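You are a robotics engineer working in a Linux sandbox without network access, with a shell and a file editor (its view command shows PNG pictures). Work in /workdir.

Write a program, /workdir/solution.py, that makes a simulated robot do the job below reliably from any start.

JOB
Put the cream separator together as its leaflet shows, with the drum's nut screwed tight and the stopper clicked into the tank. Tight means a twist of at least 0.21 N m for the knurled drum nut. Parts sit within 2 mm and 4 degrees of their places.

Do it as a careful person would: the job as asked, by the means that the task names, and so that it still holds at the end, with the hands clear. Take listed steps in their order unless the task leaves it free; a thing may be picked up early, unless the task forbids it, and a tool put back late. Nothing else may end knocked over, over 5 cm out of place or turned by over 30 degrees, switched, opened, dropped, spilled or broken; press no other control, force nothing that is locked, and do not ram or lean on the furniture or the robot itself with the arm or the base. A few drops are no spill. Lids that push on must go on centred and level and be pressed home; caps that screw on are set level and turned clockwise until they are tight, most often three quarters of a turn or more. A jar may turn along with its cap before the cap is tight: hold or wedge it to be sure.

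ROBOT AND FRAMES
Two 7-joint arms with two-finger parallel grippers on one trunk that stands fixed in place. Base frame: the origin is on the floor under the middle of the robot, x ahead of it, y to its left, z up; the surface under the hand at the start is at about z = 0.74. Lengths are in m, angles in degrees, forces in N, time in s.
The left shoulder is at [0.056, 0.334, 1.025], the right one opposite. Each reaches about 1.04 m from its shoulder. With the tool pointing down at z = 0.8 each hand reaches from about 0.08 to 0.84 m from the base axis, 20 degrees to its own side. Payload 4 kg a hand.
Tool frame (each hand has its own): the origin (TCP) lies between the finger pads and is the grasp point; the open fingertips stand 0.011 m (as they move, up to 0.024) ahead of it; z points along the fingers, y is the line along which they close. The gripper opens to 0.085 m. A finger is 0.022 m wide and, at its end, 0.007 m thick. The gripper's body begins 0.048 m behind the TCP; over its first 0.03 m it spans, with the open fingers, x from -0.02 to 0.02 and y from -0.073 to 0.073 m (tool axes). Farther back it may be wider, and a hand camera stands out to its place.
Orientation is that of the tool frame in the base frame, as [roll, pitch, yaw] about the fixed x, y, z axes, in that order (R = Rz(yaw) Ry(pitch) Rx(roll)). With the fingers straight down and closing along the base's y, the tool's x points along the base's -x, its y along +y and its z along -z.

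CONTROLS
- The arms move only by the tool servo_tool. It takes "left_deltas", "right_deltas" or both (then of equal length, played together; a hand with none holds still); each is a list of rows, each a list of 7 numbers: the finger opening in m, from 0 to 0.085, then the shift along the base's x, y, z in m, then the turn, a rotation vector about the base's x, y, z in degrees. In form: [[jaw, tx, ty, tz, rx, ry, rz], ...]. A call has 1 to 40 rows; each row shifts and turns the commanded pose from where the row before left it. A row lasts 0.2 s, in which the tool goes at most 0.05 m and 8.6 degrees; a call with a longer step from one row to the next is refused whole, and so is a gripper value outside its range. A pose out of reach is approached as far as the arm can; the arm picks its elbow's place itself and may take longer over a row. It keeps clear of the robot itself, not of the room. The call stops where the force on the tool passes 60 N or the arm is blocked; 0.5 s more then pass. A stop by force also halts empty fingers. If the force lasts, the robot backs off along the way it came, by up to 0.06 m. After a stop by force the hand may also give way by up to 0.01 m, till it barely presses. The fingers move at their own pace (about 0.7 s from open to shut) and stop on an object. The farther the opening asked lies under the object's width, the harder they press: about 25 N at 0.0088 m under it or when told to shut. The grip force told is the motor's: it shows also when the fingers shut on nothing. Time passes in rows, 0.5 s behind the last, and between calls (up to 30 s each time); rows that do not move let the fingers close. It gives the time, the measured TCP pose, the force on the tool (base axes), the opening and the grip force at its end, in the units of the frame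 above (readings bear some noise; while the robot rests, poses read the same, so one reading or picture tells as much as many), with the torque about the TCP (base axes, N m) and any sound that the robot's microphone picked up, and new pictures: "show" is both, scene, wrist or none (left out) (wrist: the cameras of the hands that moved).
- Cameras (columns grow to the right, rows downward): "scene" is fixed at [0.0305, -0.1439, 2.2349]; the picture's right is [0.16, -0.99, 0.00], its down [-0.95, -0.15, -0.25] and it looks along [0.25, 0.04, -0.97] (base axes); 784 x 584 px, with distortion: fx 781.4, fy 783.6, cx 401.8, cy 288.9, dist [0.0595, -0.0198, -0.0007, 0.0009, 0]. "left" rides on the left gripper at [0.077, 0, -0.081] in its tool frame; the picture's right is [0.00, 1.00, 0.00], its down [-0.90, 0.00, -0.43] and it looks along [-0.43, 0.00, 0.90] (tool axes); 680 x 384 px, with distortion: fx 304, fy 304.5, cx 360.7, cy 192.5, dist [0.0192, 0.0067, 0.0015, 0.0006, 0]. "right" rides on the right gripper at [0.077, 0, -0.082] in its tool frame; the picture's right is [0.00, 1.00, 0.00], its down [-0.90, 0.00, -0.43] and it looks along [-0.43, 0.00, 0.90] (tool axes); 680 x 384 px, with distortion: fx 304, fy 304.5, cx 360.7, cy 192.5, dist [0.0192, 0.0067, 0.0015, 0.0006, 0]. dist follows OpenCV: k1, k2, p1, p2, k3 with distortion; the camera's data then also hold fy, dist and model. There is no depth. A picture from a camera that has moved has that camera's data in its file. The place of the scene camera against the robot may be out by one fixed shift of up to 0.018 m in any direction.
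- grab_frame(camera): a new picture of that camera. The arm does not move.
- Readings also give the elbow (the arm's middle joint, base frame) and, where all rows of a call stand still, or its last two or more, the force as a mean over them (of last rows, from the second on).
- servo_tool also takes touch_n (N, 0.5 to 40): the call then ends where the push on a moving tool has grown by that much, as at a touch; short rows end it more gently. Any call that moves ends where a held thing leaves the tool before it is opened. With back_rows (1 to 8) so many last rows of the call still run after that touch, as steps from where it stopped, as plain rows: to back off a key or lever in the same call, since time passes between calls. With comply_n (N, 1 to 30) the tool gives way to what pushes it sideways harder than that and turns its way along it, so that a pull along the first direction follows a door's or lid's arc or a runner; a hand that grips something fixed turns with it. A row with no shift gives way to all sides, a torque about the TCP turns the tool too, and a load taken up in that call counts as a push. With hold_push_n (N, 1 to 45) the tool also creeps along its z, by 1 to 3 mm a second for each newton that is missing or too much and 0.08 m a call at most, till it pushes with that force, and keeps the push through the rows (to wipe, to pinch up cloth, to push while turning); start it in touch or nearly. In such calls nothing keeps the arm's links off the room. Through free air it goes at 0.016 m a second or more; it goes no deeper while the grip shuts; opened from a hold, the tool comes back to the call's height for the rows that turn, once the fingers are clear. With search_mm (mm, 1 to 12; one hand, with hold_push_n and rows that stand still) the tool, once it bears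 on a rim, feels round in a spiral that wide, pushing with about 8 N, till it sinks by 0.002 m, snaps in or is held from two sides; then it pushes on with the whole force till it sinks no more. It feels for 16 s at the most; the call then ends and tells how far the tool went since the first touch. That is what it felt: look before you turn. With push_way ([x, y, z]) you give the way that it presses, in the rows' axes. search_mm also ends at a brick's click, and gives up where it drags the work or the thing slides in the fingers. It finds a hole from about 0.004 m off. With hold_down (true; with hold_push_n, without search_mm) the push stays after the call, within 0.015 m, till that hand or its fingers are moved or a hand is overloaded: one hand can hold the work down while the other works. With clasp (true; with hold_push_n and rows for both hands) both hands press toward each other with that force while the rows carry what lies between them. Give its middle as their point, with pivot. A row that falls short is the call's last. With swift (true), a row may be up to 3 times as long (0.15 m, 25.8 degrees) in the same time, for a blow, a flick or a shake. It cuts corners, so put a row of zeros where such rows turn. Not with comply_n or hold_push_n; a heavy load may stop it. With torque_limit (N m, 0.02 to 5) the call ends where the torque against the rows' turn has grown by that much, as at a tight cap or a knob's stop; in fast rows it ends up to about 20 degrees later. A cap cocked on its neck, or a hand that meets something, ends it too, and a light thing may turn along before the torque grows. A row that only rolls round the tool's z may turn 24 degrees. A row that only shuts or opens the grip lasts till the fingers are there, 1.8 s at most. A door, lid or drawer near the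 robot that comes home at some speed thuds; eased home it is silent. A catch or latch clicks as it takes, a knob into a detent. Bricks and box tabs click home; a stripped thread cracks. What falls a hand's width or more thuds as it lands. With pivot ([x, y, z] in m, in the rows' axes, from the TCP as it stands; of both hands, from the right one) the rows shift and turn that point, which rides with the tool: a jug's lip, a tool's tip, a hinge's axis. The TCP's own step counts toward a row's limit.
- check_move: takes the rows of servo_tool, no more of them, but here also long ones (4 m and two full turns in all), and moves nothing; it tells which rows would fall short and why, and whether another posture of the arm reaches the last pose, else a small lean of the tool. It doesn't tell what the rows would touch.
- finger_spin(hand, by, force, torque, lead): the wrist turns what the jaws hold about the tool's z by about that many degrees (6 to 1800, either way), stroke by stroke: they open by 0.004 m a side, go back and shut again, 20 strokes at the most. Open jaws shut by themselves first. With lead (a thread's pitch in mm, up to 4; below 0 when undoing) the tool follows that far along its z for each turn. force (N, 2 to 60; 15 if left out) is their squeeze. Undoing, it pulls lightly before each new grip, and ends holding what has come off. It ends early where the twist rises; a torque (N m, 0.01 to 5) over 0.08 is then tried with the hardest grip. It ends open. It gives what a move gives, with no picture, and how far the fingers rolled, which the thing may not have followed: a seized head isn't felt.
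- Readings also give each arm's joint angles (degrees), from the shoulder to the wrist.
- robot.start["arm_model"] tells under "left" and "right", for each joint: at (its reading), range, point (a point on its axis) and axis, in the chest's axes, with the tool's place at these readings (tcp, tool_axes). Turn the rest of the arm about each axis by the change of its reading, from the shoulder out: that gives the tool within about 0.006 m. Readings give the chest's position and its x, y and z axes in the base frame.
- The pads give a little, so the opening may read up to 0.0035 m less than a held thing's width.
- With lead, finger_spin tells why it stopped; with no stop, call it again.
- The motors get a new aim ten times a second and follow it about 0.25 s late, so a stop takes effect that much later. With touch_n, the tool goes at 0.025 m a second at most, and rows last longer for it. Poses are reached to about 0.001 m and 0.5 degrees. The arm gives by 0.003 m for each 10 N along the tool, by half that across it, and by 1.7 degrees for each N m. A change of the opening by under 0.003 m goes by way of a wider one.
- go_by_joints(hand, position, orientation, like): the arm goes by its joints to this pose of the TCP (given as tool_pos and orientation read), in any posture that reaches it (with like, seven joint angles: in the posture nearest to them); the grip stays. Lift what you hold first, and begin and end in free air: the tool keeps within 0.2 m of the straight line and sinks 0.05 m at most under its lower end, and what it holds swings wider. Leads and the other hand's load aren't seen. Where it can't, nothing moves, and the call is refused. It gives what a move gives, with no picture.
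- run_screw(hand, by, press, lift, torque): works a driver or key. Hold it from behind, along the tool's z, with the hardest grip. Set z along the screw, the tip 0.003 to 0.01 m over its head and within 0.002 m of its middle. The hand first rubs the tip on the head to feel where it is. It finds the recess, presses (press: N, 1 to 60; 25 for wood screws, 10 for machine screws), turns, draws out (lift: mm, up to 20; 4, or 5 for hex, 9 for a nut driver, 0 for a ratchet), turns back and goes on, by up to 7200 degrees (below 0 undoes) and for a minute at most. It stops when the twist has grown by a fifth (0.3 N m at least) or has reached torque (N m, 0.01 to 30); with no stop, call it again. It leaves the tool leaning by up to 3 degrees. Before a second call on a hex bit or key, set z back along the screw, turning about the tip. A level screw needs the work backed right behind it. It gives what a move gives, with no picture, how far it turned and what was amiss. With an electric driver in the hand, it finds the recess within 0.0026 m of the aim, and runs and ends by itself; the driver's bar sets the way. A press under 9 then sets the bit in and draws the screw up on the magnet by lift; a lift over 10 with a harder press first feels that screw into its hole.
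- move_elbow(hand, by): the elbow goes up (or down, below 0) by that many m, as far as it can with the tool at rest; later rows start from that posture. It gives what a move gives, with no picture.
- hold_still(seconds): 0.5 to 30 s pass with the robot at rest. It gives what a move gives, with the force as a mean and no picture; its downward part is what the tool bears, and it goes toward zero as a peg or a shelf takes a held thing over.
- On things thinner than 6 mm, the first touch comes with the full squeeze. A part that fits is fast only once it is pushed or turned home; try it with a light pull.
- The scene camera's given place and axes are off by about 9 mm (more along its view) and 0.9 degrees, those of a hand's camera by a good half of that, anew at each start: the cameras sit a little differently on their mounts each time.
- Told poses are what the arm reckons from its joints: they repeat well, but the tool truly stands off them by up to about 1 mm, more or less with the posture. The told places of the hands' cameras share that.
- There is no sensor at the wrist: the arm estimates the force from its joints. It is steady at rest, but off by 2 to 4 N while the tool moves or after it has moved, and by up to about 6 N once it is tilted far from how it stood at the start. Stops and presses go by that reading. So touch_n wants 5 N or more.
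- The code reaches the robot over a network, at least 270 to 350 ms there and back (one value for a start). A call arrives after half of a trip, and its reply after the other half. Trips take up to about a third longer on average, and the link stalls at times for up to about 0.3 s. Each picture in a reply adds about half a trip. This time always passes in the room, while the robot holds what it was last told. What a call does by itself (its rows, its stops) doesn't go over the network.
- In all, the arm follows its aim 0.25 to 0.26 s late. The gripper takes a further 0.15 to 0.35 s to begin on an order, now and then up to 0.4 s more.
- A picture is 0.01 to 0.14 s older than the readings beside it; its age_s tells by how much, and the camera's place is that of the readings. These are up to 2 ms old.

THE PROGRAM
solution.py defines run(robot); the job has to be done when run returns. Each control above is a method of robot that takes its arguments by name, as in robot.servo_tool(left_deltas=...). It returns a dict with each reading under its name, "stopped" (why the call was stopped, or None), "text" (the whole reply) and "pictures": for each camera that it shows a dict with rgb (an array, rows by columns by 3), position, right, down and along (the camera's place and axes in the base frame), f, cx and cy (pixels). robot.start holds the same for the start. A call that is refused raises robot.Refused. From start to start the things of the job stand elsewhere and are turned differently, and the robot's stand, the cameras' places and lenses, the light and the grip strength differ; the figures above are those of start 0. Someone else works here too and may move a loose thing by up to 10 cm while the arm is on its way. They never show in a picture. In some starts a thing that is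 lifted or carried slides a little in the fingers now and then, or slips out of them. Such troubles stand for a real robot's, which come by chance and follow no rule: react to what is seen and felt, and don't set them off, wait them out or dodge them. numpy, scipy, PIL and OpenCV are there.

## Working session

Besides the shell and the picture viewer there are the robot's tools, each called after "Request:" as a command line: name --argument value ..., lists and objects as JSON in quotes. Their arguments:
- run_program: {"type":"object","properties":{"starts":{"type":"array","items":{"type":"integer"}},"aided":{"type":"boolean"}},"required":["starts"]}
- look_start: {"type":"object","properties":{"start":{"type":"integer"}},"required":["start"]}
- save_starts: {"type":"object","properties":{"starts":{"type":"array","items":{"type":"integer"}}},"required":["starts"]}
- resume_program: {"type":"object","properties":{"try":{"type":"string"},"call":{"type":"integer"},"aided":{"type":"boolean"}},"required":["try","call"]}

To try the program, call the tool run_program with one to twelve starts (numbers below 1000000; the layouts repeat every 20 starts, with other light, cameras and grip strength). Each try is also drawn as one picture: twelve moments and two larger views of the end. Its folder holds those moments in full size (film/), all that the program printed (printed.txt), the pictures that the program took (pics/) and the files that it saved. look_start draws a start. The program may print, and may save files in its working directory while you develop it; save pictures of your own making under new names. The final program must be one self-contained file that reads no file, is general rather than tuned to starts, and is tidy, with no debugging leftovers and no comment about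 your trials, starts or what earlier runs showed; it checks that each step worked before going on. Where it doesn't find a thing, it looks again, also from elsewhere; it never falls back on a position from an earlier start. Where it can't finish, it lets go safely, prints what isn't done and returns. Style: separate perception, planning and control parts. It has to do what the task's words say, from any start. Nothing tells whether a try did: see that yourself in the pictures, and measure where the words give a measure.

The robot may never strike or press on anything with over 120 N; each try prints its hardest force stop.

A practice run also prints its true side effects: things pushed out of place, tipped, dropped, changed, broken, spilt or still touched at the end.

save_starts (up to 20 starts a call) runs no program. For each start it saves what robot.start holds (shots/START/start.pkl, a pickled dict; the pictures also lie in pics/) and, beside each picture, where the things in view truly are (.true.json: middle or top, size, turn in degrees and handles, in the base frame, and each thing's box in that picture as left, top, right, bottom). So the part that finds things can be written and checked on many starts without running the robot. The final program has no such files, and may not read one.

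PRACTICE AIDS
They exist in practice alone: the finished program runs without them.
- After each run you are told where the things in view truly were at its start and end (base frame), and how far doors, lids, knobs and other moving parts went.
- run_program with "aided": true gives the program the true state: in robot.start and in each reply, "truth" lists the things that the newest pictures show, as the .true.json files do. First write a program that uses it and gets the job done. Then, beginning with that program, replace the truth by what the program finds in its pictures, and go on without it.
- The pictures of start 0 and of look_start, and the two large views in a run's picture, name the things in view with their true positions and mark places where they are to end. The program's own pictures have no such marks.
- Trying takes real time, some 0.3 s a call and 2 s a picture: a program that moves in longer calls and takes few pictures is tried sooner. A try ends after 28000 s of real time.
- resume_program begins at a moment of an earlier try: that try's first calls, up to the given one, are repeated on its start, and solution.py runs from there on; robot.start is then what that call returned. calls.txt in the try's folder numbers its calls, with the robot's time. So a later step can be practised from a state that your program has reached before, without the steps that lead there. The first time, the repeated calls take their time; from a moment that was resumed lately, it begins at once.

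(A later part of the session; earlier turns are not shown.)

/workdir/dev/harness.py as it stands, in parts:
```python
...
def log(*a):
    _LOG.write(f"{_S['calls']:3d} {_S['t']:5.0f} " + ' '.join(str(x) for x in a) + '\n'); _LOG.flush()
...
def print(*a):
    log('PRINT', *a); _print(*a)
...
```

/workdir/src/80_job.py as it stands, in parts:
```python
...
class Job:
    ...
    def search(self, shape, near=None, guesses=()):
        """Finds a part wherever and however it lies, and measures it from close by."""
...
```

Request:
run_program --starts '[100,101,102,103,104,105,106,107]'

```text
start 100: the program ran to its end; ended at 993 s after 294 calls; force stops 0; side effects: none; picture: runs/021_start100/film.png
truly, at the start (base frame, m): drum base middle [0.546, 0.146, 0.793], turned 11.0 degrees; red sealing ring middle [0.504, 0.342, 0.761], turned -90.0 degrees; cone disc middle [0.314, 0.337, 0.771], turned -90.0 degrees; cone disc middle [0.314, 0.242, 0.771], turned -90.0 degrees; cone disc middle [0.314, 0.147, 0.771], turned -90.0 degrees; cone disc middle [0.404, 0.337, 0.771], turned -90.0 degrees; cone disc middle [0.404, 0.242, 0.771], turned -90.0 degrees; white parting disc middle [0.404, 0.147, 0.781], turned -90.0 degrees; drum hood middle [0.504, 0.242, 0.777], turned -90.0 degrees; blue skim milk spout middle [0.317, -0.255, 0.761], turned -88.0 degrees; yellow cream spout middle [0.484, -0.242, 0.762], turned -88.0 degrees; white float chamber middle [0.431, -0.442, 0.761], turned 99.0 degrees; red float middle [0.289, -0.055, 0.754], turned 82.0 degrees; milk tank middle [0.715, -0.403, 0.79], turned -92.0 degrees; knurled drum nut middle [0.595, 0.029, 0.746], turned 179.0 degrees; tank stopper middle [0.712, -0.15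, 0.798], turned -111.0 degrees
truly, at the end (base frame, m): drum base middle [0.484, -0.04, 0.859], turned -6.0 degrees; red sealing ring middle [0.484, -0.04, 0.831], turned -138.0 degrees; cone disc middle [0.484, -0.041, 0.854], turned -63.0 degrees; cone disc middle [0.483, -0.04, 0.843], turned -120.0 degrees; cone disc middle [0.484, -0.04, 0.857], turned -123.0 degrees; cone disc middle [0.484, -0.04, 0.85], turned -138.0 degrees; cone disc middle [0.484, -0.04, 0.847], turned -124.0 degrees; white parting disc middle [0.484, -0.04, 0.87], turned -109.0 degrees; blue skim milk spout middle [0.458, -0.015, 0.849], turned 135.0 degrees; yellow cream spout middle [0.459, -0.064, 0.885], turned -136.0 degrees; white float chamber middle [0.484, -0.04, 0.922], turned 159.0 degrees; red float middle [0.484, -0.04, 0.926], turned 83.0 degrees; milk tank middle [0.484, -0.04, 0.987], turned -49.0 degrees; tank stopper middle [0.484, -0.04, 1.007], turned -82.0 degrees; drying board middle [0.414, 0.242, 0.76], turned -90.0 degrees; sprouter lid middle [0.344, 0.57, 0.756], turned -90.0 degrees
sealing ring: it isn't seen in its place; trying again

start 101: the program ran to its end; ended at 988 s after 293 calls; force stops 0; side effects: none; picture: runs/021_start101/film.png
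truly, at the start (base frame, m): drum base middle [0.64, 0.161, 0.793], turned -92.0 degrees; red sealing ring middle [0.646, 0.361, 0.761], turned -92.0 degrees; cone disc middle [0.456, 0.362, 0.771], turned -92.0 degrees; cone disc middle [0.453, 0.267, 0.771], turned -92.0 degrees; cone disc middle [0.45, 0.172, 0.771], turned -92.0 degrees; cone disc middle [0.546, 0.359, 0.771], turned -92.0 degrees; cone disc middle [0.543, 0.264, 0.771], turned -92.0 degrees; white parting disc middle [0.54, 0.169, 0.781], turned -92.0 degrees; drum hood middle [0.643, 0.261, 0.777], turned -92.0 degrees; blue skim milk spout middle [0.446, -0.067, 0.761], turned -95.0 degrees; yellow cream spout middle [0.877, -0.158, 0.762], turned 2.0 degrees; white float chamber middle [0.457, -0.315, 0.761], turned -112.0 degrees; red float middle [0.69, -0.116, 0.754], turned -124.0 degrees; milk tank middle [0.747, -0.345, 0.79], turned -95.0 degrees; knurled drum nut middle [0.43, 0.071, 0.746], turned 5.0 degrees; tank stopper middle [0.585, -0.325, 0.798], turned -98.0 degrees
truly, at the end (base frame, m): drum base middle [0.634, 0.01, 0.859], turned 173.0 degrees; drum hood middle [0.634, 0.009, 0.862], turned -135.0 degrees; blue skim milk spout middle [0.609, 0.035, 0.849], turned 135.0 degrees; yellow cream spout middle [0.609, -0.016, 0.885], turned -135.0 degrees; red float middle [0.634, 0.01, 0.926], turned -109.0 degrees; milk tank middle [0.635, 0.01, 0.987], turned -51.0 degrees; knurled drum nut middle [0.634, 0.01, 0.897], turned 5.0 degrees; tank stopper middle [0.635, 0.01, 1.007], turned -53.0 degrees; drying board middle [0.553, 0.264, 0.76], turned -92.0 degrees
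blue spout: the fingers didn't close on it; trying again

start 102: the program ran to its end; ended at 1147 s after 363 calls; force stops 0; side effects: none; picture: runs/021_start102/film.png
truly, at the start (base frame, m): drum base middle [0.696, -0.118, 0.784], turned 109.0 degrees; red sealing ring middle [0.552, 0.273, 0.761], turned -91.0 degrees; cone disc middle [0.362, 0.269, 0.771], turned -91.0 degrees; cone disc middle [0.361, 0.174, 0.771], turned -91.0 degrees; cone disc middle [0.36, 0.079, 0.771], turned -91.0 degrees; cone disc middle [0.452, 0.269, 0.771], turned -91.0 degrees; cone disc middle [0.451, 0.174, 0.771], turned -91.0 degrees; white parting disc middle [0.45, 0.079, 0.781], turned -91.0 degrees; drum hood middle [0.551, 0.173, 0.777], turned -91.0 degrees; blue skim milk spout middle [0.377, -0.332, 0.761], turned -87.0 degrees; yellow cream spout middle [0.635, -0.304, 0.762], turned 180.0 degrees; white float chamber middle [0.488, -0.533, 0.761], turned -28.0 degrees; red float middle [0.329, -0.122, 0.754], turned 64.0 degrees; milk tank middle [0.69, -0.476, 0.79], turned 90.0 degrees; knurled drum nut middle [0.4, -0.02, 0.746], turned -81.0 degrees; tank stopper middle [0.441, -0.127, 0.798], turned 35.0 degrees
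truly, at the end (base frame, m): drum base middle [0.534, -0.09, 0.859], turned 85.0 degrees; red sealing ring middle [0.534, -0.09, 0.831], turned -119.0 degrees; drum hood middle [0.535, -0.089, 0.862], turned -105.0 degrees; blue skim milk spout middle [0.509, -0.065, 0.849], turned 135.0 degrees; yellow cream spout middle [0.508, -0.114, 0.885], turned -136.0 degrees; white float chamber middle [0.534, -0.09, 0.922], turned 0.0 degrees; red float middle [0.534, -0.09, 0.926], turned 64.0 degrees; milk tank middle [0.533, -0.089, 0.987], turned 131.0 degrees; knurled drum nut middle [0.534, -0.09, 0.897], turned -117.0 degrees; tank stopper middle [0.533, -0.089, 1.007], turned 54.0 degrees; drying board middle [0.461, 0.174, 0.76], turned -91.0 degrees; yellow seed tray middle [0.564, 0.52, 0.762], turned -90.0 degrees
drum hood: the fingers didn't close on it; trying again
float chamber: it has slipped out of the fingers; trying again
milk tank: it isn't seen in the fingers; trying again

start 103: the program ran to its end; ended at 971 s after 293 calls; force stops 0; side effects: none; picture: runs/021_start103/film.png
truly, at the start (base frame, m): drum base middle [0.628, 0.166, 0.793], turned -133.0 degrees; red sealing ring middle [0.631, 0.405, 0.761], turned -91.0 degrees; cone disc middle [0.44, 0.405, 0.771], turned -91.0 degrees; cone disc middle [0.438, 0.31, 0.771], turned -91.0 degrees; cone disc middle [0.436, 0.215, 0.771], turned -91.0 degrees; cone disc middle [0.53, 0.403, 0.771], turned -91.0 degrees; cone disc middle [0.528, 0.308, 0.771], turned -91.0 degrees; white parting disc middle [0.526, 0.213, 0.781], turned -91.0 degrees; drum hood middle [0.628, 0.305, 0.777], turned -91.0 degrees; blue skim milk spout middle [0.473, -0.185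, 0.761], turned -95.0 degrees; yellow cream spout middle [0.635, -0.184, 0.762], turned -83.0 degrees; white float chamber middle [0.456, -0.409, 0.761], turned 149.0 degrees; red float middle [0.431, 0.018, 0.754], turned -5.0 degrees; milk tank middle [0.839, -0.189, 0.79], turned 15.0 degrees; knurled drum nut middle [0.464, -0.05, 0.746], turned 169.0 degrees; tank stopper middle [0.721, -0.353, 0.798], turned -35.0 degrees
truly, at the end (base frame, m): drum base middle [0.634, 0.01, 0.859], turned 173.0 degrees; drum hood middle [0.634, 0.01, 0.862], turned -109.0 degrees; blue skim milk spout middle [0.609, 0.035, 0.849], turned 135.0 degrees; yellow cream spout middle [0.609, -0.015, 0.885], turned -135.0 degrees; milk tank middle [0.634, 0.011, 0.987], turned 32.0 degrees; knurled drum nut middle [0.634, 0.01, 0.897], turned -147.0 degrees; tank stopper middle [0.634, 0.011, 1.007], turned 10.0 degrees; drying board middle [0.538, 0.308, 0.76], turned -91.0 degrees
drum hood: it isn't where it was; trying again

start 104: the program ran to its end; ended at 949 s after 283 calls; force stops 0; side effects: none; picture: runs/021_start104/film.png
truly, at the start (base frame, m): drum base middle [0.483, 0.11, 0.793], turned -71.0 degrees; red sealing ring middle [0.501, 0.353, 0.761], turned -91.0 degrees; cone disc middle [0.311, 0.353, 0.771], turned -91.0 degrees; cone disc middle [0.308, 0.258, 0.771], turned -91.0 degrees; cone disc middle [0.306, 0.163, 0.771], turned -91.0 degrees; cone disc middle [0.401, 0.35, 0.771], turned -91.0 degrees; cone disc middle [0.398, 0.255, 0.771], turned -91.0 degrees; white parting disc middle [0.396, 0.16, 0.781], turned -91.0 degrees; drum hood middle [0.499, 0.231, 0.777], turned -92.0 degrees; blue skim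 milk spout middle [0.399, -0.218, 0.761], turned -2.0 degrees; yellow cream spout middle [0.754, -0.136, 0.762], turned -5.0 degrees; white float chamber middle [0.326, -0.449, 0.761], turned -91.0 degrees; red float middle [0.356, -0.08, 0.754], turned -114.0 degrees; milk tank middle [0.519, -0.445, 0.79], turned 80.0 degrees; knurled drum nut middle [0.31, 0.012, 0.746], turned -47.0 degrees; tank stopper middle [0.555, -0.172, 0.798], turned -98.0 degrees
truly, at the end (base frame, m): blue skim milk spout middle [0.458, -0.014, 0.849], turned 135.0 degrees; yellow cream spout middle [0.46, -0.065, 0.885], turned -134.0 degrees; white float chamber middle [0.484, -0.04, 0.922], turned -18.0 degrees; red float middle [0.484, -0.04, 0.926], turned -84.0 degrees; milk tank middle [0.483, -0.04, 0.987], turned 140.0 degrees; tank stopper middle [0.483, -0.04, 1.007], turned -98.0 degrees; drying board middle [0.408, 0.255, 0.76], turned -91.0 degrees; sprouter lid middle [0.344, 0.57, 0.756], turned -90.0 degrees; yellow seed tray middle [0.514, 0.57, 0.762], turned -90.0 degrees; separator leaflet middle [0.707, 0.256, 0.873], turned -85.0 degrees

start 105: the program ran to its end; ended at 1047 s after 335 calls; force stops 0; side effects: none; picture: runs/021_start105/film.png
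truly, at the start (base frame, m): drum base middle [0.448, 0.063, 0.784], turned -120.0 degrees; red sealing ring middle [0.592, 0.411, 0.761], turned -92.0 degrees; cone disc middle [0.402, 0.412, 0.771], turned -92.0 degrees; cone disc middle [0.399, 0.317, 0.771], turned -92.0 degrees; cone disc middle [0.396, 0.222, 0.771], turned -92.0 degrees; cone disc middle [0.492, 0.409, 0.771], turned -92.0 degrees; cone disc middle [0.489, 0.314, 0.771], turned -92.0 degrees; white parting disc middle [0.486, 0.219, 0.781], turned -92.0 degrees; drum hood middle [0.631, 0.24, 0.777], turned -93.0 degrees; blue skim milk spout middle [0.403, -0.205, 0.761], turned -112.0 degrees; yellow cream spout middle [0.579, -0.245, 0.762], turned -93.0 degrees; white float chamber middle [0.43, -0.4, 0.761], turned -93.0 degrees; red float middle [0.734, -0.151, 0.754], turned -156.0 degrees; milk tank middle [0.743, -0.368, 0.79], turned -88.0 degrees; knurled drum nut middle [0.36, 0.012, 0.746], turned 149.0 degrees; tank stopper middle [0.437, -0.052, 0.798], turned -113.0 degrees
truly, at the end (base frame, m): drum base middle [0.584, 0.01, 0.859], turned 174.0 degrees; drum hood middle [0.584, 0.011, 0.862], turned -109.0 degrees; blue skim milk spout middle [0.558, 0.036, 0.849], turned 135.0 degrees; yellow cream spout middle [0.558, -0.015, 0.885], turned -135.0 degrees; red float middle [0.585, 0.011, 0.926], turned -140.0 degrees; milk tank middle [0.585, 0.012, 0.987], turned -45.0 degrees; knurled drum nut middle [0.584, 0.01, 0.897], turned 123.0 degrees; tank stopper middle [0.585, 0.012, 1.007], turned -98.0 degrees; drying board middle [0.499, 0.314, 0.76], turned -92.0 degrees; sprouter lid middle [0.444, 0.62, 0.756], turned -90.0 degrees
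stopper: it isn't seen in its place; trying again

start 106: the program ran to its end; ended at 941 s after 292 calls; force stops 0; side effects: none; picture: runs/021_start106/film.png
truly, at the start (base frame, m): drum base middle [0.569, 0.177, 0.793], turned 97.0 degrees; red sealing ring middle [0.543, 0.41, 0.761], turned -80.0 degrees; cone disc middle [0.356, 0.373, 0.771], turned -80.0 degrees; cone disc middle [0.372, 0.28, 0.771], turned -80.0 degrees; cone disc middle [0.388, 0.186, 0.771], turned -80.0 degrees; cone disc middle [0.445, 0.388, 0.771], turned -80.0 degrees; cone disc middle [0.461, 0.295, 0.771], turned -80.0 degrees; white parting disc middle [0.477, 0.201, 0.781], turned -80.0 degrees; drum hood middle [0.559, 0.311, 0.777], turned -80.0 degrees; blue skim milk spout middle [0.386, -0.124, 0.761], turned -73.0 degrees; yellow cream spout middle [0.731, -0.112, 0.762], turned 11.0 degrees; white float chamber middle [0.388, -0.404, 0.761], turned 26.0 degrees; red float middle [0.455, 0.079, 0.754], turned 77.0 degrees; milk tank middle [0.736, -0.401, 0.79], turned -172.0 degrees; knurled drum nut middle [0.388, 0.052, 0.746], turned -102.0 degrees; tank stopper middle [0.761, -0.251, 0.798], turned -124.0 degrees
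truly, at the end (base frame, m): drum base middle [0.534, 0.01, 0.859], turned 86.0 degrees; red sealing ring middle [0.534, 0.011, 0.831], turned -120.0 degrees; drum hood middle [0.535, 0.011, 0.862], turned -110.0 degrees; blue skim milk spout middle [0.509, 0.035, 0.849], turned 135.0 degrees; yellow cream spout middle [0.509, -0.015, 0.885], turned -135.0 degrees; red float middle [0.534, 0.01, 0.926], turned 78.0 degrees; milk tank middle [0.534, 0.01, 0.987], turned -126.0 degrees; knurled drum nut middle [0.534, 0.01, 0.897], turned -150.0 degrees; tank stopper middle [0.534, 0.01, 1.007], turned -94.0 degrees; drying board middle [0.471, 0.296, 0.76], turned -80.0 degrees; sprouter lid middle [0.394, 0.62, 0.756], turned -90.0 degrees

start 107: the program ran to its end; ended at 1045 s after 292 calls; force stops 0; side effects: none; picture: runs/021_start107/film.png
truly, at the start (base frame, m): drum base middle [0.63, 0.095, 0.793], turned 6.0 degrees; red sealing ring middle [0.595, 0.34, 0.761], turned -90.0 degrees; cone disc middle [0.405, 0.335, 0.771], turned -90.0 degrees; cone disc middle [0.405, 0.24, 0.771], turned -90.0 degrees; cone disc middle [0.405, 0.145, 0.771], turned -90.0 degrees; cone disc middle [0.495, 0.335, 0.771], turned -90.0 degrees; cone disc middle [0.495, 0.24, 0.771], turned -90.0 degrees; white parting disc middle [0.495, 0.145, 0.781], turned -90.0 degrees; drum hood middle [0.624, 0.226, 0.777], turned -138.0 degrees; blue skim milk spout middle [0.442, -0.2, 0.761], turned -81.0 degrees; yellow cream spout middle [0.762, -0.23, 0.762], turned -2.0 degrees; white float chamber middle [0.478, -0.441, 0.761], turned 93.0 degrees; red float middle [0.406, -0.003, 0.754], turned -104.0 degrees; milk tank middle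 [0.697, -0.414, 0.79], turned -88.0 degrees; knurled drum nut middle [0.717, -0.088, 0.746], turned 113.0 degrees; tank stopper middle [0.579, -0.263, 0.798], turned -98.0 degrees
truly, at the end (base frame, m): drum base middle [0.584, -0.04, 0.859], turned -97.0 degrees; red sealing ring middle [0.583, -0.04, 0.831], turned -119.0 degrees; white parting disc middle [0.584, -0.039, 0.87], turned -106.0 degrees; drum hood middle [0.583, -0.04, 0.862], turned -170.0 degrees; blue skim milk spout middle [0.558, -0.015, 0.849], turned 136.0 degrees; yellow cream spout middle [0.56, -0.065, 0.885], turned -135.0 degrees; red float middle [0.584, -0.041, 0.926], turned -104.0 degrees; milk tank middle [0.584, -0.04, 0.987], turned -45.0 degrees; knurled drum nut middle [0.584, -0.04, 0.897], turned 74.0 degrees; tank stopper middle [0.584, -0.04, 1.007], turned -53.0 degrees; drying board middle [0.505, 0.24, 0.76], turned -90.0 degrees; sprouter lid middle [0.444, 0.57, 0.756], turned -90.0 degrees
blue spout: it isn't seen in its place; trying again
```

```bash
cd /workdir; grep -n "STEP\|find_set_down\|PRINT\|finger_spin" runs/021_start100/log.txt | cut -c1-200 | sed -e 's/  */ /g'
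```

```text
18: 18 67 === STEP 0 drum base cpu44
28: 34 132 find_set_down v23 drum base [484.3 -39.4 814.8] tilt0.1 yaw-15.2 m0.82 d[ 0.3 -0.3 -0.2] ok
29: 34 132 === STEP 1 sealing ring cpu47
40: 47 168 find_set_down v28 sealing ring [485.8 -39. 829.2] tilt5.2 yaw-45.2 m0.78 d[1.6 0.1 0.5] BAD
41: 49 174 find_set_down v28,29,30 sealing ring [485.6 -39.2 829.5] tilt4.7 yaw-45.2 m0.79 d[ 1.4 -0.1 0.8] BAD
42: 49 174 PRINT sealing ring: it isn't seen in its place; trying again
46: 56 206 === STEP 2 cone disc cpu59
56: 74 250 find_set_down v41 cone disc [484.2 -38.6 835.9] tilt0.0 yaw-30.2 m0.78 d[ 0.1 0.5 -0.1] ok
57: 74 250 === STEP 3 cone disc cpu61
67: 87 283 find_set_down v46 cone disc [483.9 -37.3 838.6] tilt0.7 yaw-30.2 m0.75 d[-0.2 1.8 -0.9] ok
68: 87 283 === STEP 4 cone disc cpu63
78:104 325 find_set_down v51 cone disc [485. -38.4 843.2] tilt0.1 yaw-45.2 m0.72 d[0.8 0.6 0.2] ok
79:104 325 === STEP 5 cone disc cpu66
89:119 361 find_set_down v56 cone disc [485.4 -38.9 846.6] tilt0.2 yaw29.8 m0.77 d[1.2 0.2 0.1] ok
90:119 361 === STEP 6 cone disc cpu68
100:138 405 find_set_down v61 cone disc [485.2 -39.5 849.9] tilt0.0 yaw-30.2 m0.76 d[ 1.1 -0.4 -0.1] ok
101:138 405 === STEP 7 parting disc cpu71
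111:155 441 find_set_down v66 parting disc [485. -38.5 853.5] tilt0.1 yaw-15.2 m0.77 d[0.9 0.5 0. ] ok
112:155 441 === STEP 8 drum hood cpu74
122:169 476 find_set_down v71 drum hood [484.5 -38.4 833.8] tilt0.2 yaw-30.2 m0.82 d[ 0.4 0.6 -0.2] ok
123:169 476 === STEP 9 drum nut cpu76
134:185 542 finger_spin right {'by': 360} [484.1 -39.5 920.8] w44.1 fingers rolled: 360.0 strokes: 3
135:189 577 finger_spin right {'by': 360} [484. -39.1 920. ] w44.1 fingers rolled: 360.0 strokes: 3
136:190 610 finger_spin right {'by': 360} [484.1 -39.4 918.7] w44.1 fingers rolled: 360.0 strokes: 3
137:193 644 finger_spin right {'by': 360} [484.3 -39.5 916. ] w44.1 fingers rolled: 360.0 strokes: 3
138:196 679 finger_spin right {'by': 360} [484. -39.5 915.1] w44.1 fingers rolled: 360.0 strokes: 3
139:198 710 finger_spin right {'by': 360} [484.2 -39.3 916.6] w44.1 the twist at the wrist rose to the torque asked for fingers rolled: 212.0 strokes: 3
140:199 731 finger_spin right {'by': 360} [483.9 -39.2 916.8] w44.1 the twist at the wrist rose to the torque asked for fingers rolled: 2.0 strokes: 2
142:201 734 find_set_down v76 drum nut [483.8 -38.8 891. ] tilt0.0 yaw-0.2 m0.75 d[-0.3 0.3 0. ] ok
143:201 734 === STEP 10 blue spout cpu78
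155:213 779 find_set_down v81 blue spout [484.1 -39.4 827.9] tilt0.1 yaw134.9 m0.77 d[-0. -0.3 -0.1] ok
156:213 779 === STEP 11 yellow spout cpu91
166:228 815 find_set_down v86 yellow spout [484. -38.8 862.9] tilt0.1 yaw-135.3 m0.77 d[-0.1 0.3 -0.1] ok
167:228 815 === STEP 12 float chamber cpu96
177:240 847 find_set_down v91 float chamber [484.5 -39.1 901. ] tilt0.1 yaw59.8 m0.75 d[ 0.4 -0. -0. ] ok
178:240 847 === STEP 13 float cpu100
188:255 882 find_set_down v96 float [484.1 -39. 911.9] tilt0.1 yaw-0.2 m0.79 d[-0. 0. -0.1] ok
189:255 882 === STEP 14 milk tank cpu103
199:271 922 find_set_down v101 milk tank [483.7 -39.9 936.9] tilt0.1 yaw44.8 m0.78 d[-0.4 -0.8 -0.1] ok
200:271 922 === STEP 15 stopper cpu108
213:291 986 find_set_down v107 stopper [484.2 -39.6 948. ] tilt0.1 yaw29.8 m0.81 d[ 0.1 -0.5 -0. ] ok
```

View /workdir/runs/021_start100/film.png

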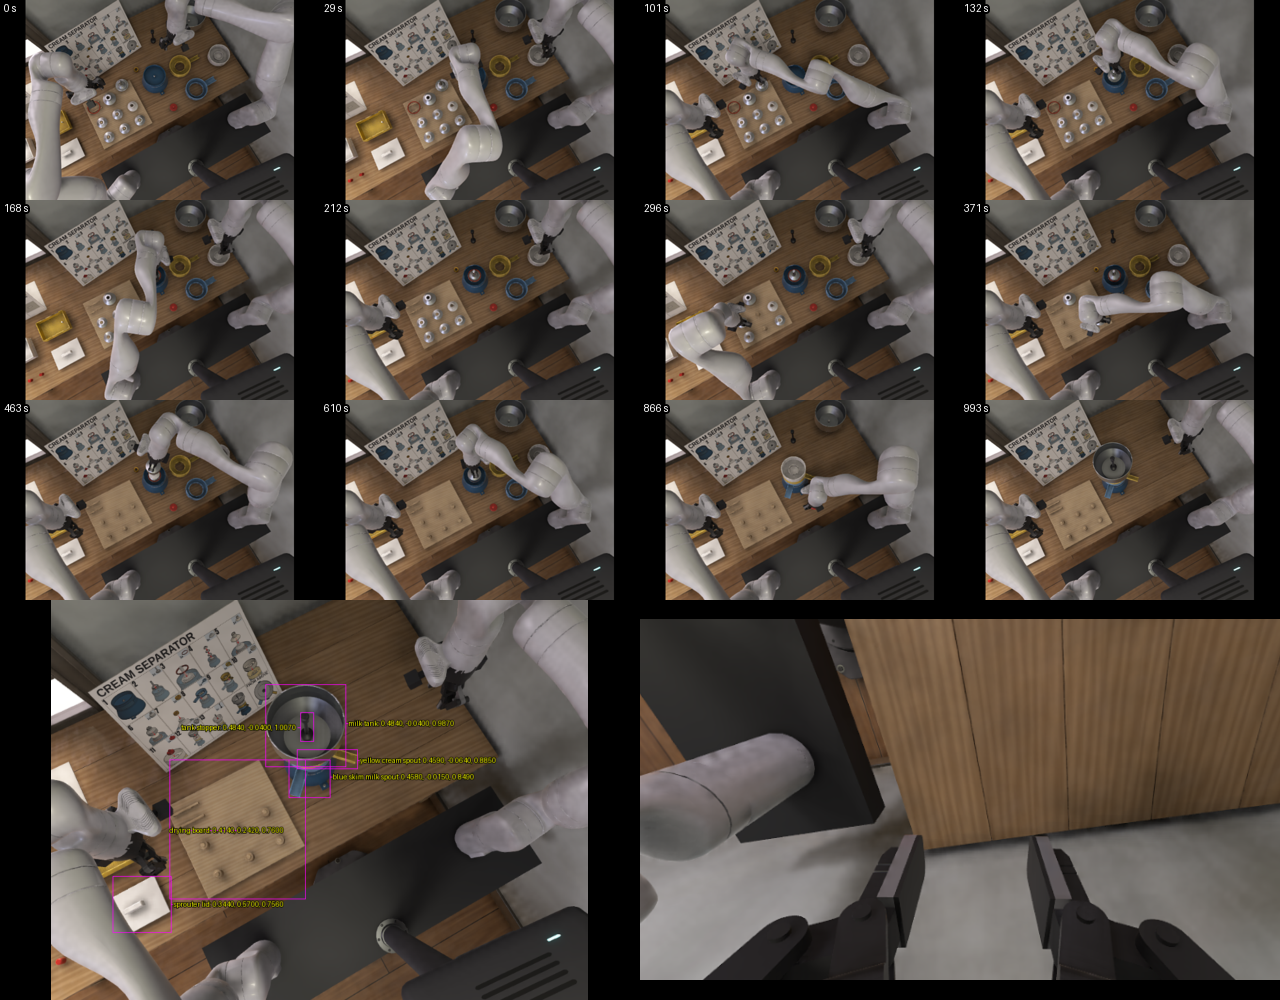

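```bash
cd /workdir; for s in 100 101 102 103 105 107; do echo "--- $s"; grep -B5 -A7 "PRINT" runs/021_start$s/log.txt | cut -c1-190 | sed -e 's/  */ /g' -e 's/stopped in row \([0-9]*\) ([a-z]* hand): the force on the tool changed.*\(heard.*\)/T\1 \2/' -e 's/stopped in row \([0-9]*\) ([a-z]* hand): the force on the tool changed.*/T\1/' ; done
```

```text
--- 100
 45 165 servo_tool left {'touch_n': 6} [484.5 -38.7 854.8] w71.1 T29
 45 165 lower True from [ 0.5 0.2 89.8] to [ 0.3 0.2 12.9] q3 16
 46 166 jaw 85 w85.2 [484.6 -38.7 854.9] f [0.6 0.6 0.3]
 47 168 find_set_down v28 sealing ring [485.8 -39. 829.2] tilt5.2 yaw-45.2 m0.78 d[1.6 0.1 0.5] BAD
 49 174 find_set_down v28,29,30 sealing ring [485.6 -39.2 829.5] tilt4.7 yaw-45.2 m0.79 d[ 1.4 -0.1 0.8] BAD
 49 174 PRINT sealing ring: it isn't seen in its place; trying again
 50 177 go_by_joints left {} [476.5 -31.9 953.4] w85.2 
 53 188 find_fallen v31,32,33 sealing ring [485.9 -39.2 828.4] tilt2.6 yaw-0.1 m0.74 cpu58
 56 206 measure v34,35,36 sealing ring [485.8 -39.2 829.4] tilt0.1 yaw0.0 m0.71 bot829.3395790532236
 56 206 === STEP 2 cone disc cpu59
 56 206 choose cone disc right cost1.3 lean-10 yaw225>195 to[484.2 -39.1 836. ] tt0
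 58 216 refind v37 cone disc [313.2 243. 764.4] tilt0.0 yaw0.0 m0.77 d[-0.5 0.2 -0.1]
 66 228 jaw 48 w57.6 [311.8 241.2 777.9] f [-1.5 0.8 1.4]
--- 101
176 664 choose float right cost1.4 lean-15 yaw240>255 to[634.3 9.8 912. ] tt0
176 664 choose stopper left cost1.5 lean-35 yaw105>120 to[634.3 9.8 948. ] tt0
176 664 choose blue spout left cost1.0 lean0 yaw221>90 to[634.3 9.8 828. ] tt0
177 675 refind v69 blue spout [448.7 -31.2 740.1] tilt0.0 yaw-94.5 m0.84 d[-0. -0. 0.1]
185 686 jaw 0 w0.0 [487.7 -77.2 789.7] f [-1.5 -1.4 -0.1]
185 686 PRINT blue spout: the fingers didn't close on it; trying again
186 688 jaw 20 w20.0 [487.7 -77.1 789.7] f [-1.7 -1.5 0. ]
189 696 go_by_joints left {} [433.7 -16.7 999.1] w85.3 
191 703 find_fallen v70,71,72 blue spout [461.4 -80.3 740.1] tilt0.2 yaw-85.1 m0.88 cpu73
192 712 go_by_joints left {} [433.1 -16.4 998.5] w85.3 
195 722 measure v73,74,75 blue spout [461.6 -80.3 740.2] tilt0.3 yaw-96.0 m0.90 bot739.9513381890307
195 722 choose blue spout left cost0.7 lean0 yaw219>90 to[634.3 9.8 828. ] tt0
196 726 refind v76 blue spout [461.2 -80.5 740.3] tilt0.3 yaw-95.7 m0.83 d[-0.4 -0.2 0.1]
--- 102
151 398 find_set_down v60 parting disc [533.8 -89.5 853.7] tilt0.2 yaw-15.0 m0.69 d[0.2 0.3 0.2] ok
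151 398 === STEP 8 drum hood cpu69
151 398 choose drum hood left cost0.3 lean-0 yaw75>45 to[533.3 -89.4 834. ] tt0
152 402 refind v61 drum hood [551.1 172.8 749.4] tilt0.0 yaw0.0 m0.73 d[ 0.3 -0.1 -0.1]
155 409 jaw 0 w0.0 [552.1 172.8 813.8] f [0.5 1.5 1.4]
155 409 PRINT drum hood: the fingers didn't close on it; trying again
156 411 jaw 58 w58.4 [552.1 172.8 813.8] f [0.3 1.7 1.2]
159 419 go_by_joints left {} [530.8 179.5 999.7] w85.2 
161 426 find_fallen v62,63,64 drum hood [527.4 97.8 747.6] tilt0.3 yaw-84.9 m0.74 cpu75
162 433 go_by_joints left {} [531.4 179.3 999.6] w85.2 
165 444 measure v65,66,67 drum hood [527.5 98.1 749.1] tilt0.0 yaw-0.0 m0.77 bot749.0438572488041
165 444 choose drum hood left cost0.3 lean-0 yaw210>195 to[533.3 -89.4 834. ] tt0
166 447 refind v68 drum hood [527.4 97.8 749.1] tilt0.0 yaw-0.0 m0.74 d[-0.1 -0.3 0. ]
--
272 900 refind v95 float chamber [ 488.5 -532.3 740.3] tilt0.0 yaw-0.0 m0.74 d[-0.1 1. 0.3]
276 908 jaw 0 w4.0 [ 472.9 -474. 783.9] f [-0.7 0.1 -2.1]
277 910 find_held v96 float chamber [ 488.9 -532.7 800.6] tilt0.3 yaw-0.2 m0.65 dhand[ 0.1 0.2 -0.1] w4.0
278 914 servo_tool right {} [ 472.8 -275.6 988.3] w0.0 stopped in row 11 (right hand): the held thing left the tool; the commanded pose is now the measured one heard: thud
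278 914 LOST w0.0 [ 472.8 -275.6 988.3] stopped in row 11 (right hand): the held thing left the tool; the commanded pose is now the measured one
278 914 PRINT float chamber: it has slipped out of the fingers; trying again
279 916 jaw 20 w20.0 [ 473.2 -277.4 988.9] f [-1.1 1. 0.1]
282 924 go_by_joints right {} [ 467.5 -333.8 999.4] w85.2 
284 931 find_fallen v97,98,99 float chamber [ 465.3 -326.9 740.9] tilt0.0 yaw52.8 m0.86 cpu124
287 944 measure v100,101,102 float chamber [ 465.7 -326.8 740.4] tilt0.1 yaw0.0 m0.82 bot740.3395390363087
287 944 choose float chamber right cost0.0 lean-0 yaw105>135 to[533.3 -89.4 901. ] tt0
288 948 refind v103 float chamber [ 465.6 -326.5 740.3] tilt0.1 yaw0.0 m0.71 d[-0.1 0.4 -0.1]
293 956 jaw 0 w3.6 [ 523.6 -311.1 784. ] f [-1.3 1.4 0.7]
--
312 1005 === STEP 14 milk tank cpu131
312 1005 choose milk tank right cost0.0 lean-0 yaw60>105 to[533.3 -89.4 937. ] tt0
313 1011 refind v113 milk tank [ 690.4 -474.6 740.3] tilt0.0 yaw-0.0 m0.73 d[-0.2 1.3 0.3]
319 1021 jaw 0 w2.8 [ 614. -430.2 826.7] f [-1.3 2. 0.3]
320 1023 find_held v114 milk tank [ 706.1 -447.5 773.4] tilt17.8 yaw-1.2 m0.27 dhand[-32.3 -0.3 26.5] w2.8
320 1023 PRINT milk tank: it isn't seen in the fingers; trying again
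322 1028 servo_tool right {'touch_n': 6} [ 613.3 -430.7 853.9] w2.0 T11
323 1029 jaw 24 w24.0 [ 613.2 -430.6 853.4] f [-1.8 0. 0. ]
327 1041 find_fallen v115,116,117 milk tank [ 688. -476.5 740.3] tilt0.1 yaw137.5 m0.89 cpu137
330 1055 measure v118,119,120 milk tank [ 688. -476.4 740.3] tilt0.1 yaw-0.0 m0.85 bot740.2019039544704
330 1055 choose milk tank right cost0.0 lean0 yaw270>-45 to[533.3 -89.4 937. ] tt0
331 1060 go_by_joints right {} [ 670.1 -471.9 1002.2] w85.2 
332 1062 refind v121 milk tank [ 688.6 -476.3 740.4] tilt0.1 yaw-0.0 m0.76 d[0.7 0.2 0.1]
--- 103
141 391 jaw 46 w46.0 [633.9 13. 893.3] f [-1.4 -1.1 1. ]
142 393 find_set_down v63 parting disc [634.2 10.1 855.4] tilt0.2 yaw-30.2 m0.74 d[ 0.4 -0.3 1.9] ok
142 393 === STEP 8 drum hood cpu57
142 393 choose drum hood left cost0.4 lean-10 yaw135>105 to[634. 10.4 834. ] tt0
143 397 refind v64 None d
143 397 PRINT drum hood: it isn't where it was; trying again
144 399 jaw 58 w58.0 [626.5 307.7 873.4] f [-1.4 -1.8 -1.6]
147 406 go_by_joints left {} [607.9 306.7 999.8] w85.2 
149 413 find_fallen v65,66,67 drum hood [634. 231.1 748.7] tilt0.2 yaw-0.0 m0.75 cpu64
150 421 go_by_joints left {} [607.4 307.1 999.5] w85.2 
153 430 measure v68,69,70 drum hood [634. 231.2 749.6] tilt0.1 yaw-0.0 m0.76 bot749.4958172780582
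153 430 choose drum hood left cost0.4 lean-10 yaw180>165 to[634. 10.4 834. ] tt0
154 434 go_by_joints left {} [620.6 233.4 933.4] w85.2 
--- 105
304 945 servo_tool right {'touch_n': 6} [ 576.9 9.8 1060.3] w19.6 T4
304 945 lower True from [ 0.7 -0.6 103.7] to [-2. -0.3 0.1] q3 1
305 947 jaw 45 w45.1 [ 577. 9.9 1060.3] f [-1.1 -0.6 2.4]
306 949 find_set_down v101 stopper [580.2 10.2 947.9] tilt0.3 yaw14.9 m0.76 d[-3. -0.2 -0.1] BAD
308 955 find_set_down v101,102,103 stopper [580.1 10.1 947.9] tilt0.2 yaw14.9 m0.76 d[-3.1 -0.3 -0.1] BAD
308 955 PRINT stopper: it isn't seen in its place; trying again
311 967 find_fallen v104,105,106 stopper [580.6 10.5 946.5] tilt0.2 yaw-0.1 m0.79 cpu129
314 998 measure v107,108,109 stopper [580.6 10.3 947. ] tilt0.3 yaw0.0 m0.78 bot946.879090899572
314 998 choose stopper right cost1.0 lean-25 yaw195>195 to[583.5 10.5 948. ] tt0
315 1001 refind v110 stopper [579.6 9.9 946.9] tilt0.3 yaw0.0 m0.72 d[-1.1 -0.4 -0. ]
322 1012 jaw 0 w19.6 [ 577.2 8.9 1059.2] f [-0.2 -2.2 3.6]
323 1014 find_held v111 stopper [ 580.4 8.7 1006.2] tilt0.1 yaw0.1 m0.70 dhand[0.6 0.5 0.2] w19.6
324 1017 find_held v112 stopper [ 584.1 10.2 1082.5] tilt0.1 yaw-0.4 m0.70 dhand[0.3 0.1 0.1] w19.6
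--- 107
182 721 lower True from [-0. 0. 89.] to [ 0.5 -0.4 0.7] q3 -18
183 722 jaw 20 w20.0 [524.9 -42.7 878.8] f [ 1.2 -0.6 0.5]
184 724 find_set_down v74 blue spout [584.8 -39.3 828.1] tilt0.1 yaw137.5 m0.77 d[0.6 0.2 0.1] BAD
185 728 go_by_joints right {} [524.9 -42.4 938.9] w20.0 
187 734 find_set_down v74,75,76 blue spout [584.5 -39.2 828.5] tilt0.1 yaw137.5 m0.81 d[0.3 0.4 0.5] BAD
187 734 PRINT blue spout: it isn't seen in its place; trying again
189 742 go_by_joints right {} [ 565.9 -49.6 1102.9] w85.2 
191 749 find_fallen v77,78,79 blue spout [584.4 -36.2 828.7] tilt8.5 yaw-85.1 m0.66 cpu114
193 782 go_by_joints right {} [ 566. -49.7 1093. ] w85.2 
195 790 measure v80,81,82 blue spout [584.4 -38.7 827. ] tilt6.4 yaw136.7 m0.65 bot820.6171022119743
195 790 choose blue spout right cost0.2 lean3 yaw182>180 to[584.6 -40. 828. ] tt0
196 794 refind v83 blue spout [582.3 -36.9 827. ] tilt6.4 yaw136.6 m0.48 d[-2.1 1.8 0. ]
202 804 jaw 0 w4.0 [ 586.9 -101.3 870.8] f [ 0.7 -1.4 1.6]
```

```bash
cd /workdir; sed -n '/STEP 14/,$p' runs/021_start105/log.txt | cut -c1-190 | sed -e 's/  */ /g' -e 's/stopped in row \([0-9]*\) ([a-z]* hand): the force on the tool changed.*\(heard.*\)/T\1 \2/' -e 's/stopped in row \([0-9]*\) ([a-z]* hand): the force on the tool changed.*/T\1/'; python - <<'E'
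import re,glob,collections
import numpy as np
np.set_printoptions(precision=1,suppress=True)
D=collections.defaultdict(list);S=collections.defaultdict(list)
for f in sorted(glob.glob('runs/021_*/log.txt')+glob.glob('runs/018_*/log.txt')):
    for l in open(f):
        m=re.search(r'=== STEP (\d+) ([a-z ]+) cpu',l)
        if m: nm=m[2]
        m=re.search(r'lower True from \[(.*?)\] to \[(.*?)\]',l)
        if m: D[nm].append(np.hypot(*np.array(m[2].split(),float)[:2]))
        m=re.search(r'find_set_down v\d+ .* d\[(.*?)\]',l)
        if m: S[nm].append(np.hypot(*np.array(m[1].split(),float)[:2]))
for k,v in D.items():
    if k!='cone disc': print(k,np.sort(v),'\n   seen',np.sort(S[k])[-16:])
E
```

```text
272 852 === STEP 14 milk tank cpu92
272 852 choose milk tank right cost0.3 lean0 yaw240>-75 to[583.5 10.5 937. ] tt0
273 857 refind v91 milk tank [ 743.2 -367.6 740.2] tilt0.0 yaw-0.0 m0.76 d[ 1.3 -0.1 0.2]
278 866 jaw 0 w3.3 [ 666.5 -322.9 825.3] f [0.9 0.3 3.1]
279 868 find_held v92 milk tank [ 740.9 -368.8 799.4] tilt0.4 yaw-0.1 m0.60 dhand[-2.5 -0.8 -0.1] w3.3
280 876 find_held v93 milk tank [583.4 10.3 993.9] tilt0.3 yaw44.7 m0.62 dhand[ 0.3 -0.2 -0.1] w3.3
281 878 find_held v94 milk tank [584.2 10.6 964. ] tilt0.3 yaw45.1 m0.66 dhand[-0.2 0.3 -0.2] w3.3
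283 883 servo_tool right {'touch_n': 6} [ 496.5 -10.4 1022.7] w3.3 T12
283 883 lower True from [-0.1 -1. 26.4] to [-0.3 -0.9 1. ] q3 12
284 884 jaw 24 w24.0 [ 496.5 -10.3 1022.8] f [-2.7 -0.3 2.7]
285 886 find_set_down v95 milk tank [582.5 10.2 937.3] tilt0.1 yaw44.9 m0.76 d[-0.8 -0.2 0.3] ok
285 886 === STEP 15 stopper cpu97
285 886 choose stopper right cost1.3 lean25 yaw-15>-0 to[583.5 10.5 948. ] tt0
286 894 refind v96 stopper [436.2 -51.2 740.1] tilt0.0 yaw0.0 m0.79 d[0.1 0.5 0.1]
292 904 jaw 0 w19.6 [433.6 -50.3 852.5] f [0.1 0.6 5.4]
293 906 find_held v97 stopper [436.7 -51. 800.6] tilt0.4 yaw0.1 m0.75 dhand[-0.6 -0.2 0. ] w19.6
294 913 find_held v98 stopper [ 583.4 10.1 1080.6] tilt0.3 yaw14.9 m0.75 dhand[-0.3 -0.1 0. ] w19.6
295 916 find_held v99 stopper [ 582.6 10. 1050.8] tilt0.5 yaw14.8 m0.77 dhand[ 0.2 0.2 -0. ] w19.6
297 924 servo_tool right {'touch_n': 6} [ 579. 10.7 1072.5] w19.6 T33
297 924 lower False from [ 0.2 0.7 104.2] to [-0.1 1.5 12.3] q3 3
298 927 find_held v100 stopper [ 583.3 11.8 1051.9] tilt0.5 yaw14.8 m0.78 dhand[0. 0.2 0.1] w19.6
302 938 servo_tool right {'touch_n': 6} [ 579.5 9.9 1072.5] w19.6 T34
303 944 servo_tool right {'hold_push_n': 8, 'search_mm': 4} [ 577.2 9.9 1060.3] w19.6 stopped in row 3 (right hand): it sank and bears again, or is held from two sides; the commande
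304 945 servo_tool right {'touch_n': 6} [ 576.9 9.8 1060.3] w19.6 T4
304 945 lower True from [ 0.7 -0.6 103.7] to [-2. -0.3 0.1] q3 1
305 947 jaw 45 w45.1 [ 577. 9.9 1060.3] f [-1.1 -0.6 2.4]
306 949 find_set_down v101 stopper [580.2 10.2 947.9] tilt0.3 yaw14.9 m0.76 d[-3. -0.2 -0.1] BAD
308 955 find_set_down v101,102,103 stopper [580.1 10.1 947.9] tilt0.2 yaw14.9 m0.76 d[-3.1 -0.3 -0.1] BAD
308 955 PRINT stopper: it isn't seen in its place; trying again
311 967 find_fallen v104,105,106 stopper [580.6 10.5 946.5] tilt0.2 yaw-0.1 m0.79 cpu129
314 998 measure v107,108,109 stopper [580.6 10.3 947. ] tilt0.3 yaw0.0 m0.78 bot946.879090899572
314 998 choose stopper right cost1.0 lean-25 yaw195>195 to[583.5 10.5 948. ] tt0
315 1001 refind v110 stopper [579.6 9.9 946.9] tilt0.3 yaw0.0 m0.72 d[-1.1 -0.4 -0. ]
322 1012 jaw 0 w19.6 [ 577.2 8.9 1059.2] f [-0.2 -2.2 3.6]
323 1014 find_held v111 stopper [ 580.4 8.7 1006.2] tilt0.1 yaw0.1 m0.70 dhand[0.6 0.5 0.2] w19.6
324 1017 find_held v112 stopper [ 584.1 10.2 1082.5] tilt0.1 yaw-0.4 m0.70 dhand[0.3 0.1 0.1] w19.6
325 1019 find_held v113 stopper [ 584.2 10.8 1052.6] tilt0.1 yaw-0.4 m0.72 dhand[ 0.2 -0. 0. ] w19.6
327 1029 servo_tool right {'touch_n': 6} [ 580.7 10.7 1059.8] w19.6 T39
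327 1029 lower True from [ -0.4 -0.1 104. ] to [-0.3 0.3 -0.5] q3 29
331 1038 jaw 45 w44.9 [ 583. 11. 1049.9] f [-0.2 -0.9 4.7]
332 1040 find_set_down v114 stopper [583.5 11.4 947.9] tilt0.1 yaw-0.1 m0.72 d[ 0.3 1. -0.1] ok
333 1042 jaw 45 w44.9 [ 580.2 10.6 1083.7] f [-1.1 -1.8 3.4]
335 1047 END cpu132
drum base [0.4 0.4 0.4 0.5 0.5 0.6 0.6 0.7 0.7 0.9 1.2 1.2 1.2 1.3 1.4 2. ] 
   seen [0.3 0.4 0.4 0.4 0.4 0.4 0.4 0.5 0.5 0.5 0.5 0.5 0.5 0.7 0.7 0.7]
sealing ring [0.1 0.2 0.3 0.3 0.4 0.4 0.4 0.4 0.5 0.5 0.6 0.6 0.6 0.7 1.1 1.1] 
   seen [0.2 0.3 0.6 0.9 0.9 1.  1.  1.  1.1 1.2 1.3 1.3 1.4 1.4 1.6 1.6]
parting disc [0.3 0.3 0.3 0.4 0.4 0.5 0.6 0.6 0.6 0.7 0.7 0.7 0.8 0.9 1.1] 
   seen [0.2 0.4 0.4 0.4 0.4 0.5 0.5 0.7 0.8 0.9 1.  1.  1.  1.  1.2]
drum hood [0.1 0.2 0.2 0.3 0.4 0.4 0.6 0.6 0.6 0.6 0.6 0.6 0.6 1.  1. ] 
   seen [0.1 0.1 0.1 0.3 0.4 0.5 0.5 0.6 0.6 0.6 0.6 0.7 0.8 0.8 0.9]
drum nut [0.2 0.2 0.2 0.3 0.4 0.4 0.5 0.5 0.6 0.6 0.6 0.6 0.6 1.  1.5] 
   seen [0.  0.1 0.1 0.2 0.4 0.4 0.5 0.5 0.5 0.6 0.6 0.7 0.8 0.8 0.8]
blue spout [0.1 0.2 0.2 0.2 0.4 0.4 0.4 0.4 0.4 0.5 0.6 0.6 0.6 0.6 0.7 0.8 0.9 1. ] 
   seen [0.3 0.3 0.3 0.3 0.3 0.4 0.4 0.5 0.5 0.6 0.6 0.6 0.8 0.9 0.9 1.3]
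yellow spout [0.1 0.2 0.3 0.4 0.4 0.4 0.4 0.4 0.4 0.5 0.6 0.6 0.8 0.8 0.9 0.9 1.1 1.3] 
   seen [0.3 0.3 0.4 0.4 0.4 0.5 0.6 0.6 0.6 0.6 0.7 0.7 0.9 0.9 1.  1.5]
float chamber [0.  0.4 0.4 0.5 0.5 0.6 0.6 0.6 0.7 0.7 0.7 0.7 0.8 0.8 0.9] 
   seen [0.1 0.2 0.4 0.4 0.5 0.6 0.6 0.6 0.6 0.6 0.7 0.8 0.8 0.9 1.2]
float [0.1 0.1 0.2 0.2 0.3 0.4 0.4 0.4 0.4 0.6 0.6 0.6 0.7 0.7 0.9] 
   seen [0.  0.2 0.2 0.3 0.3 0.3 0.3 0.3 0.4 0.4 0.6 0.8 0.8 1.  1.1]
milk tank [0.1 0.2 0.2 0.4 0.4 0.4 0.5 0.5 0.6 0.8 0.9 0.9 0.9 0.9 1.1] 
   seen [0.4 0.4 0.5 0.5 0.6 0.7 0.7 0.7 0.8 0.8 0.9 0.9 1.6 1.6 1.6]
stopper [0.  0.2 0.3 0.4 0.4 0.4 0.4 0.5 0.6 0.6 0.6 0.7 0.7 0.7 1.2 2. ] 
   seen [0.3 0.3 0.4 0.4 0.5 0.5 0.5 0.5 0.6 0.6 0.7 0.7 0.7 1.  1.4 3. ]
```

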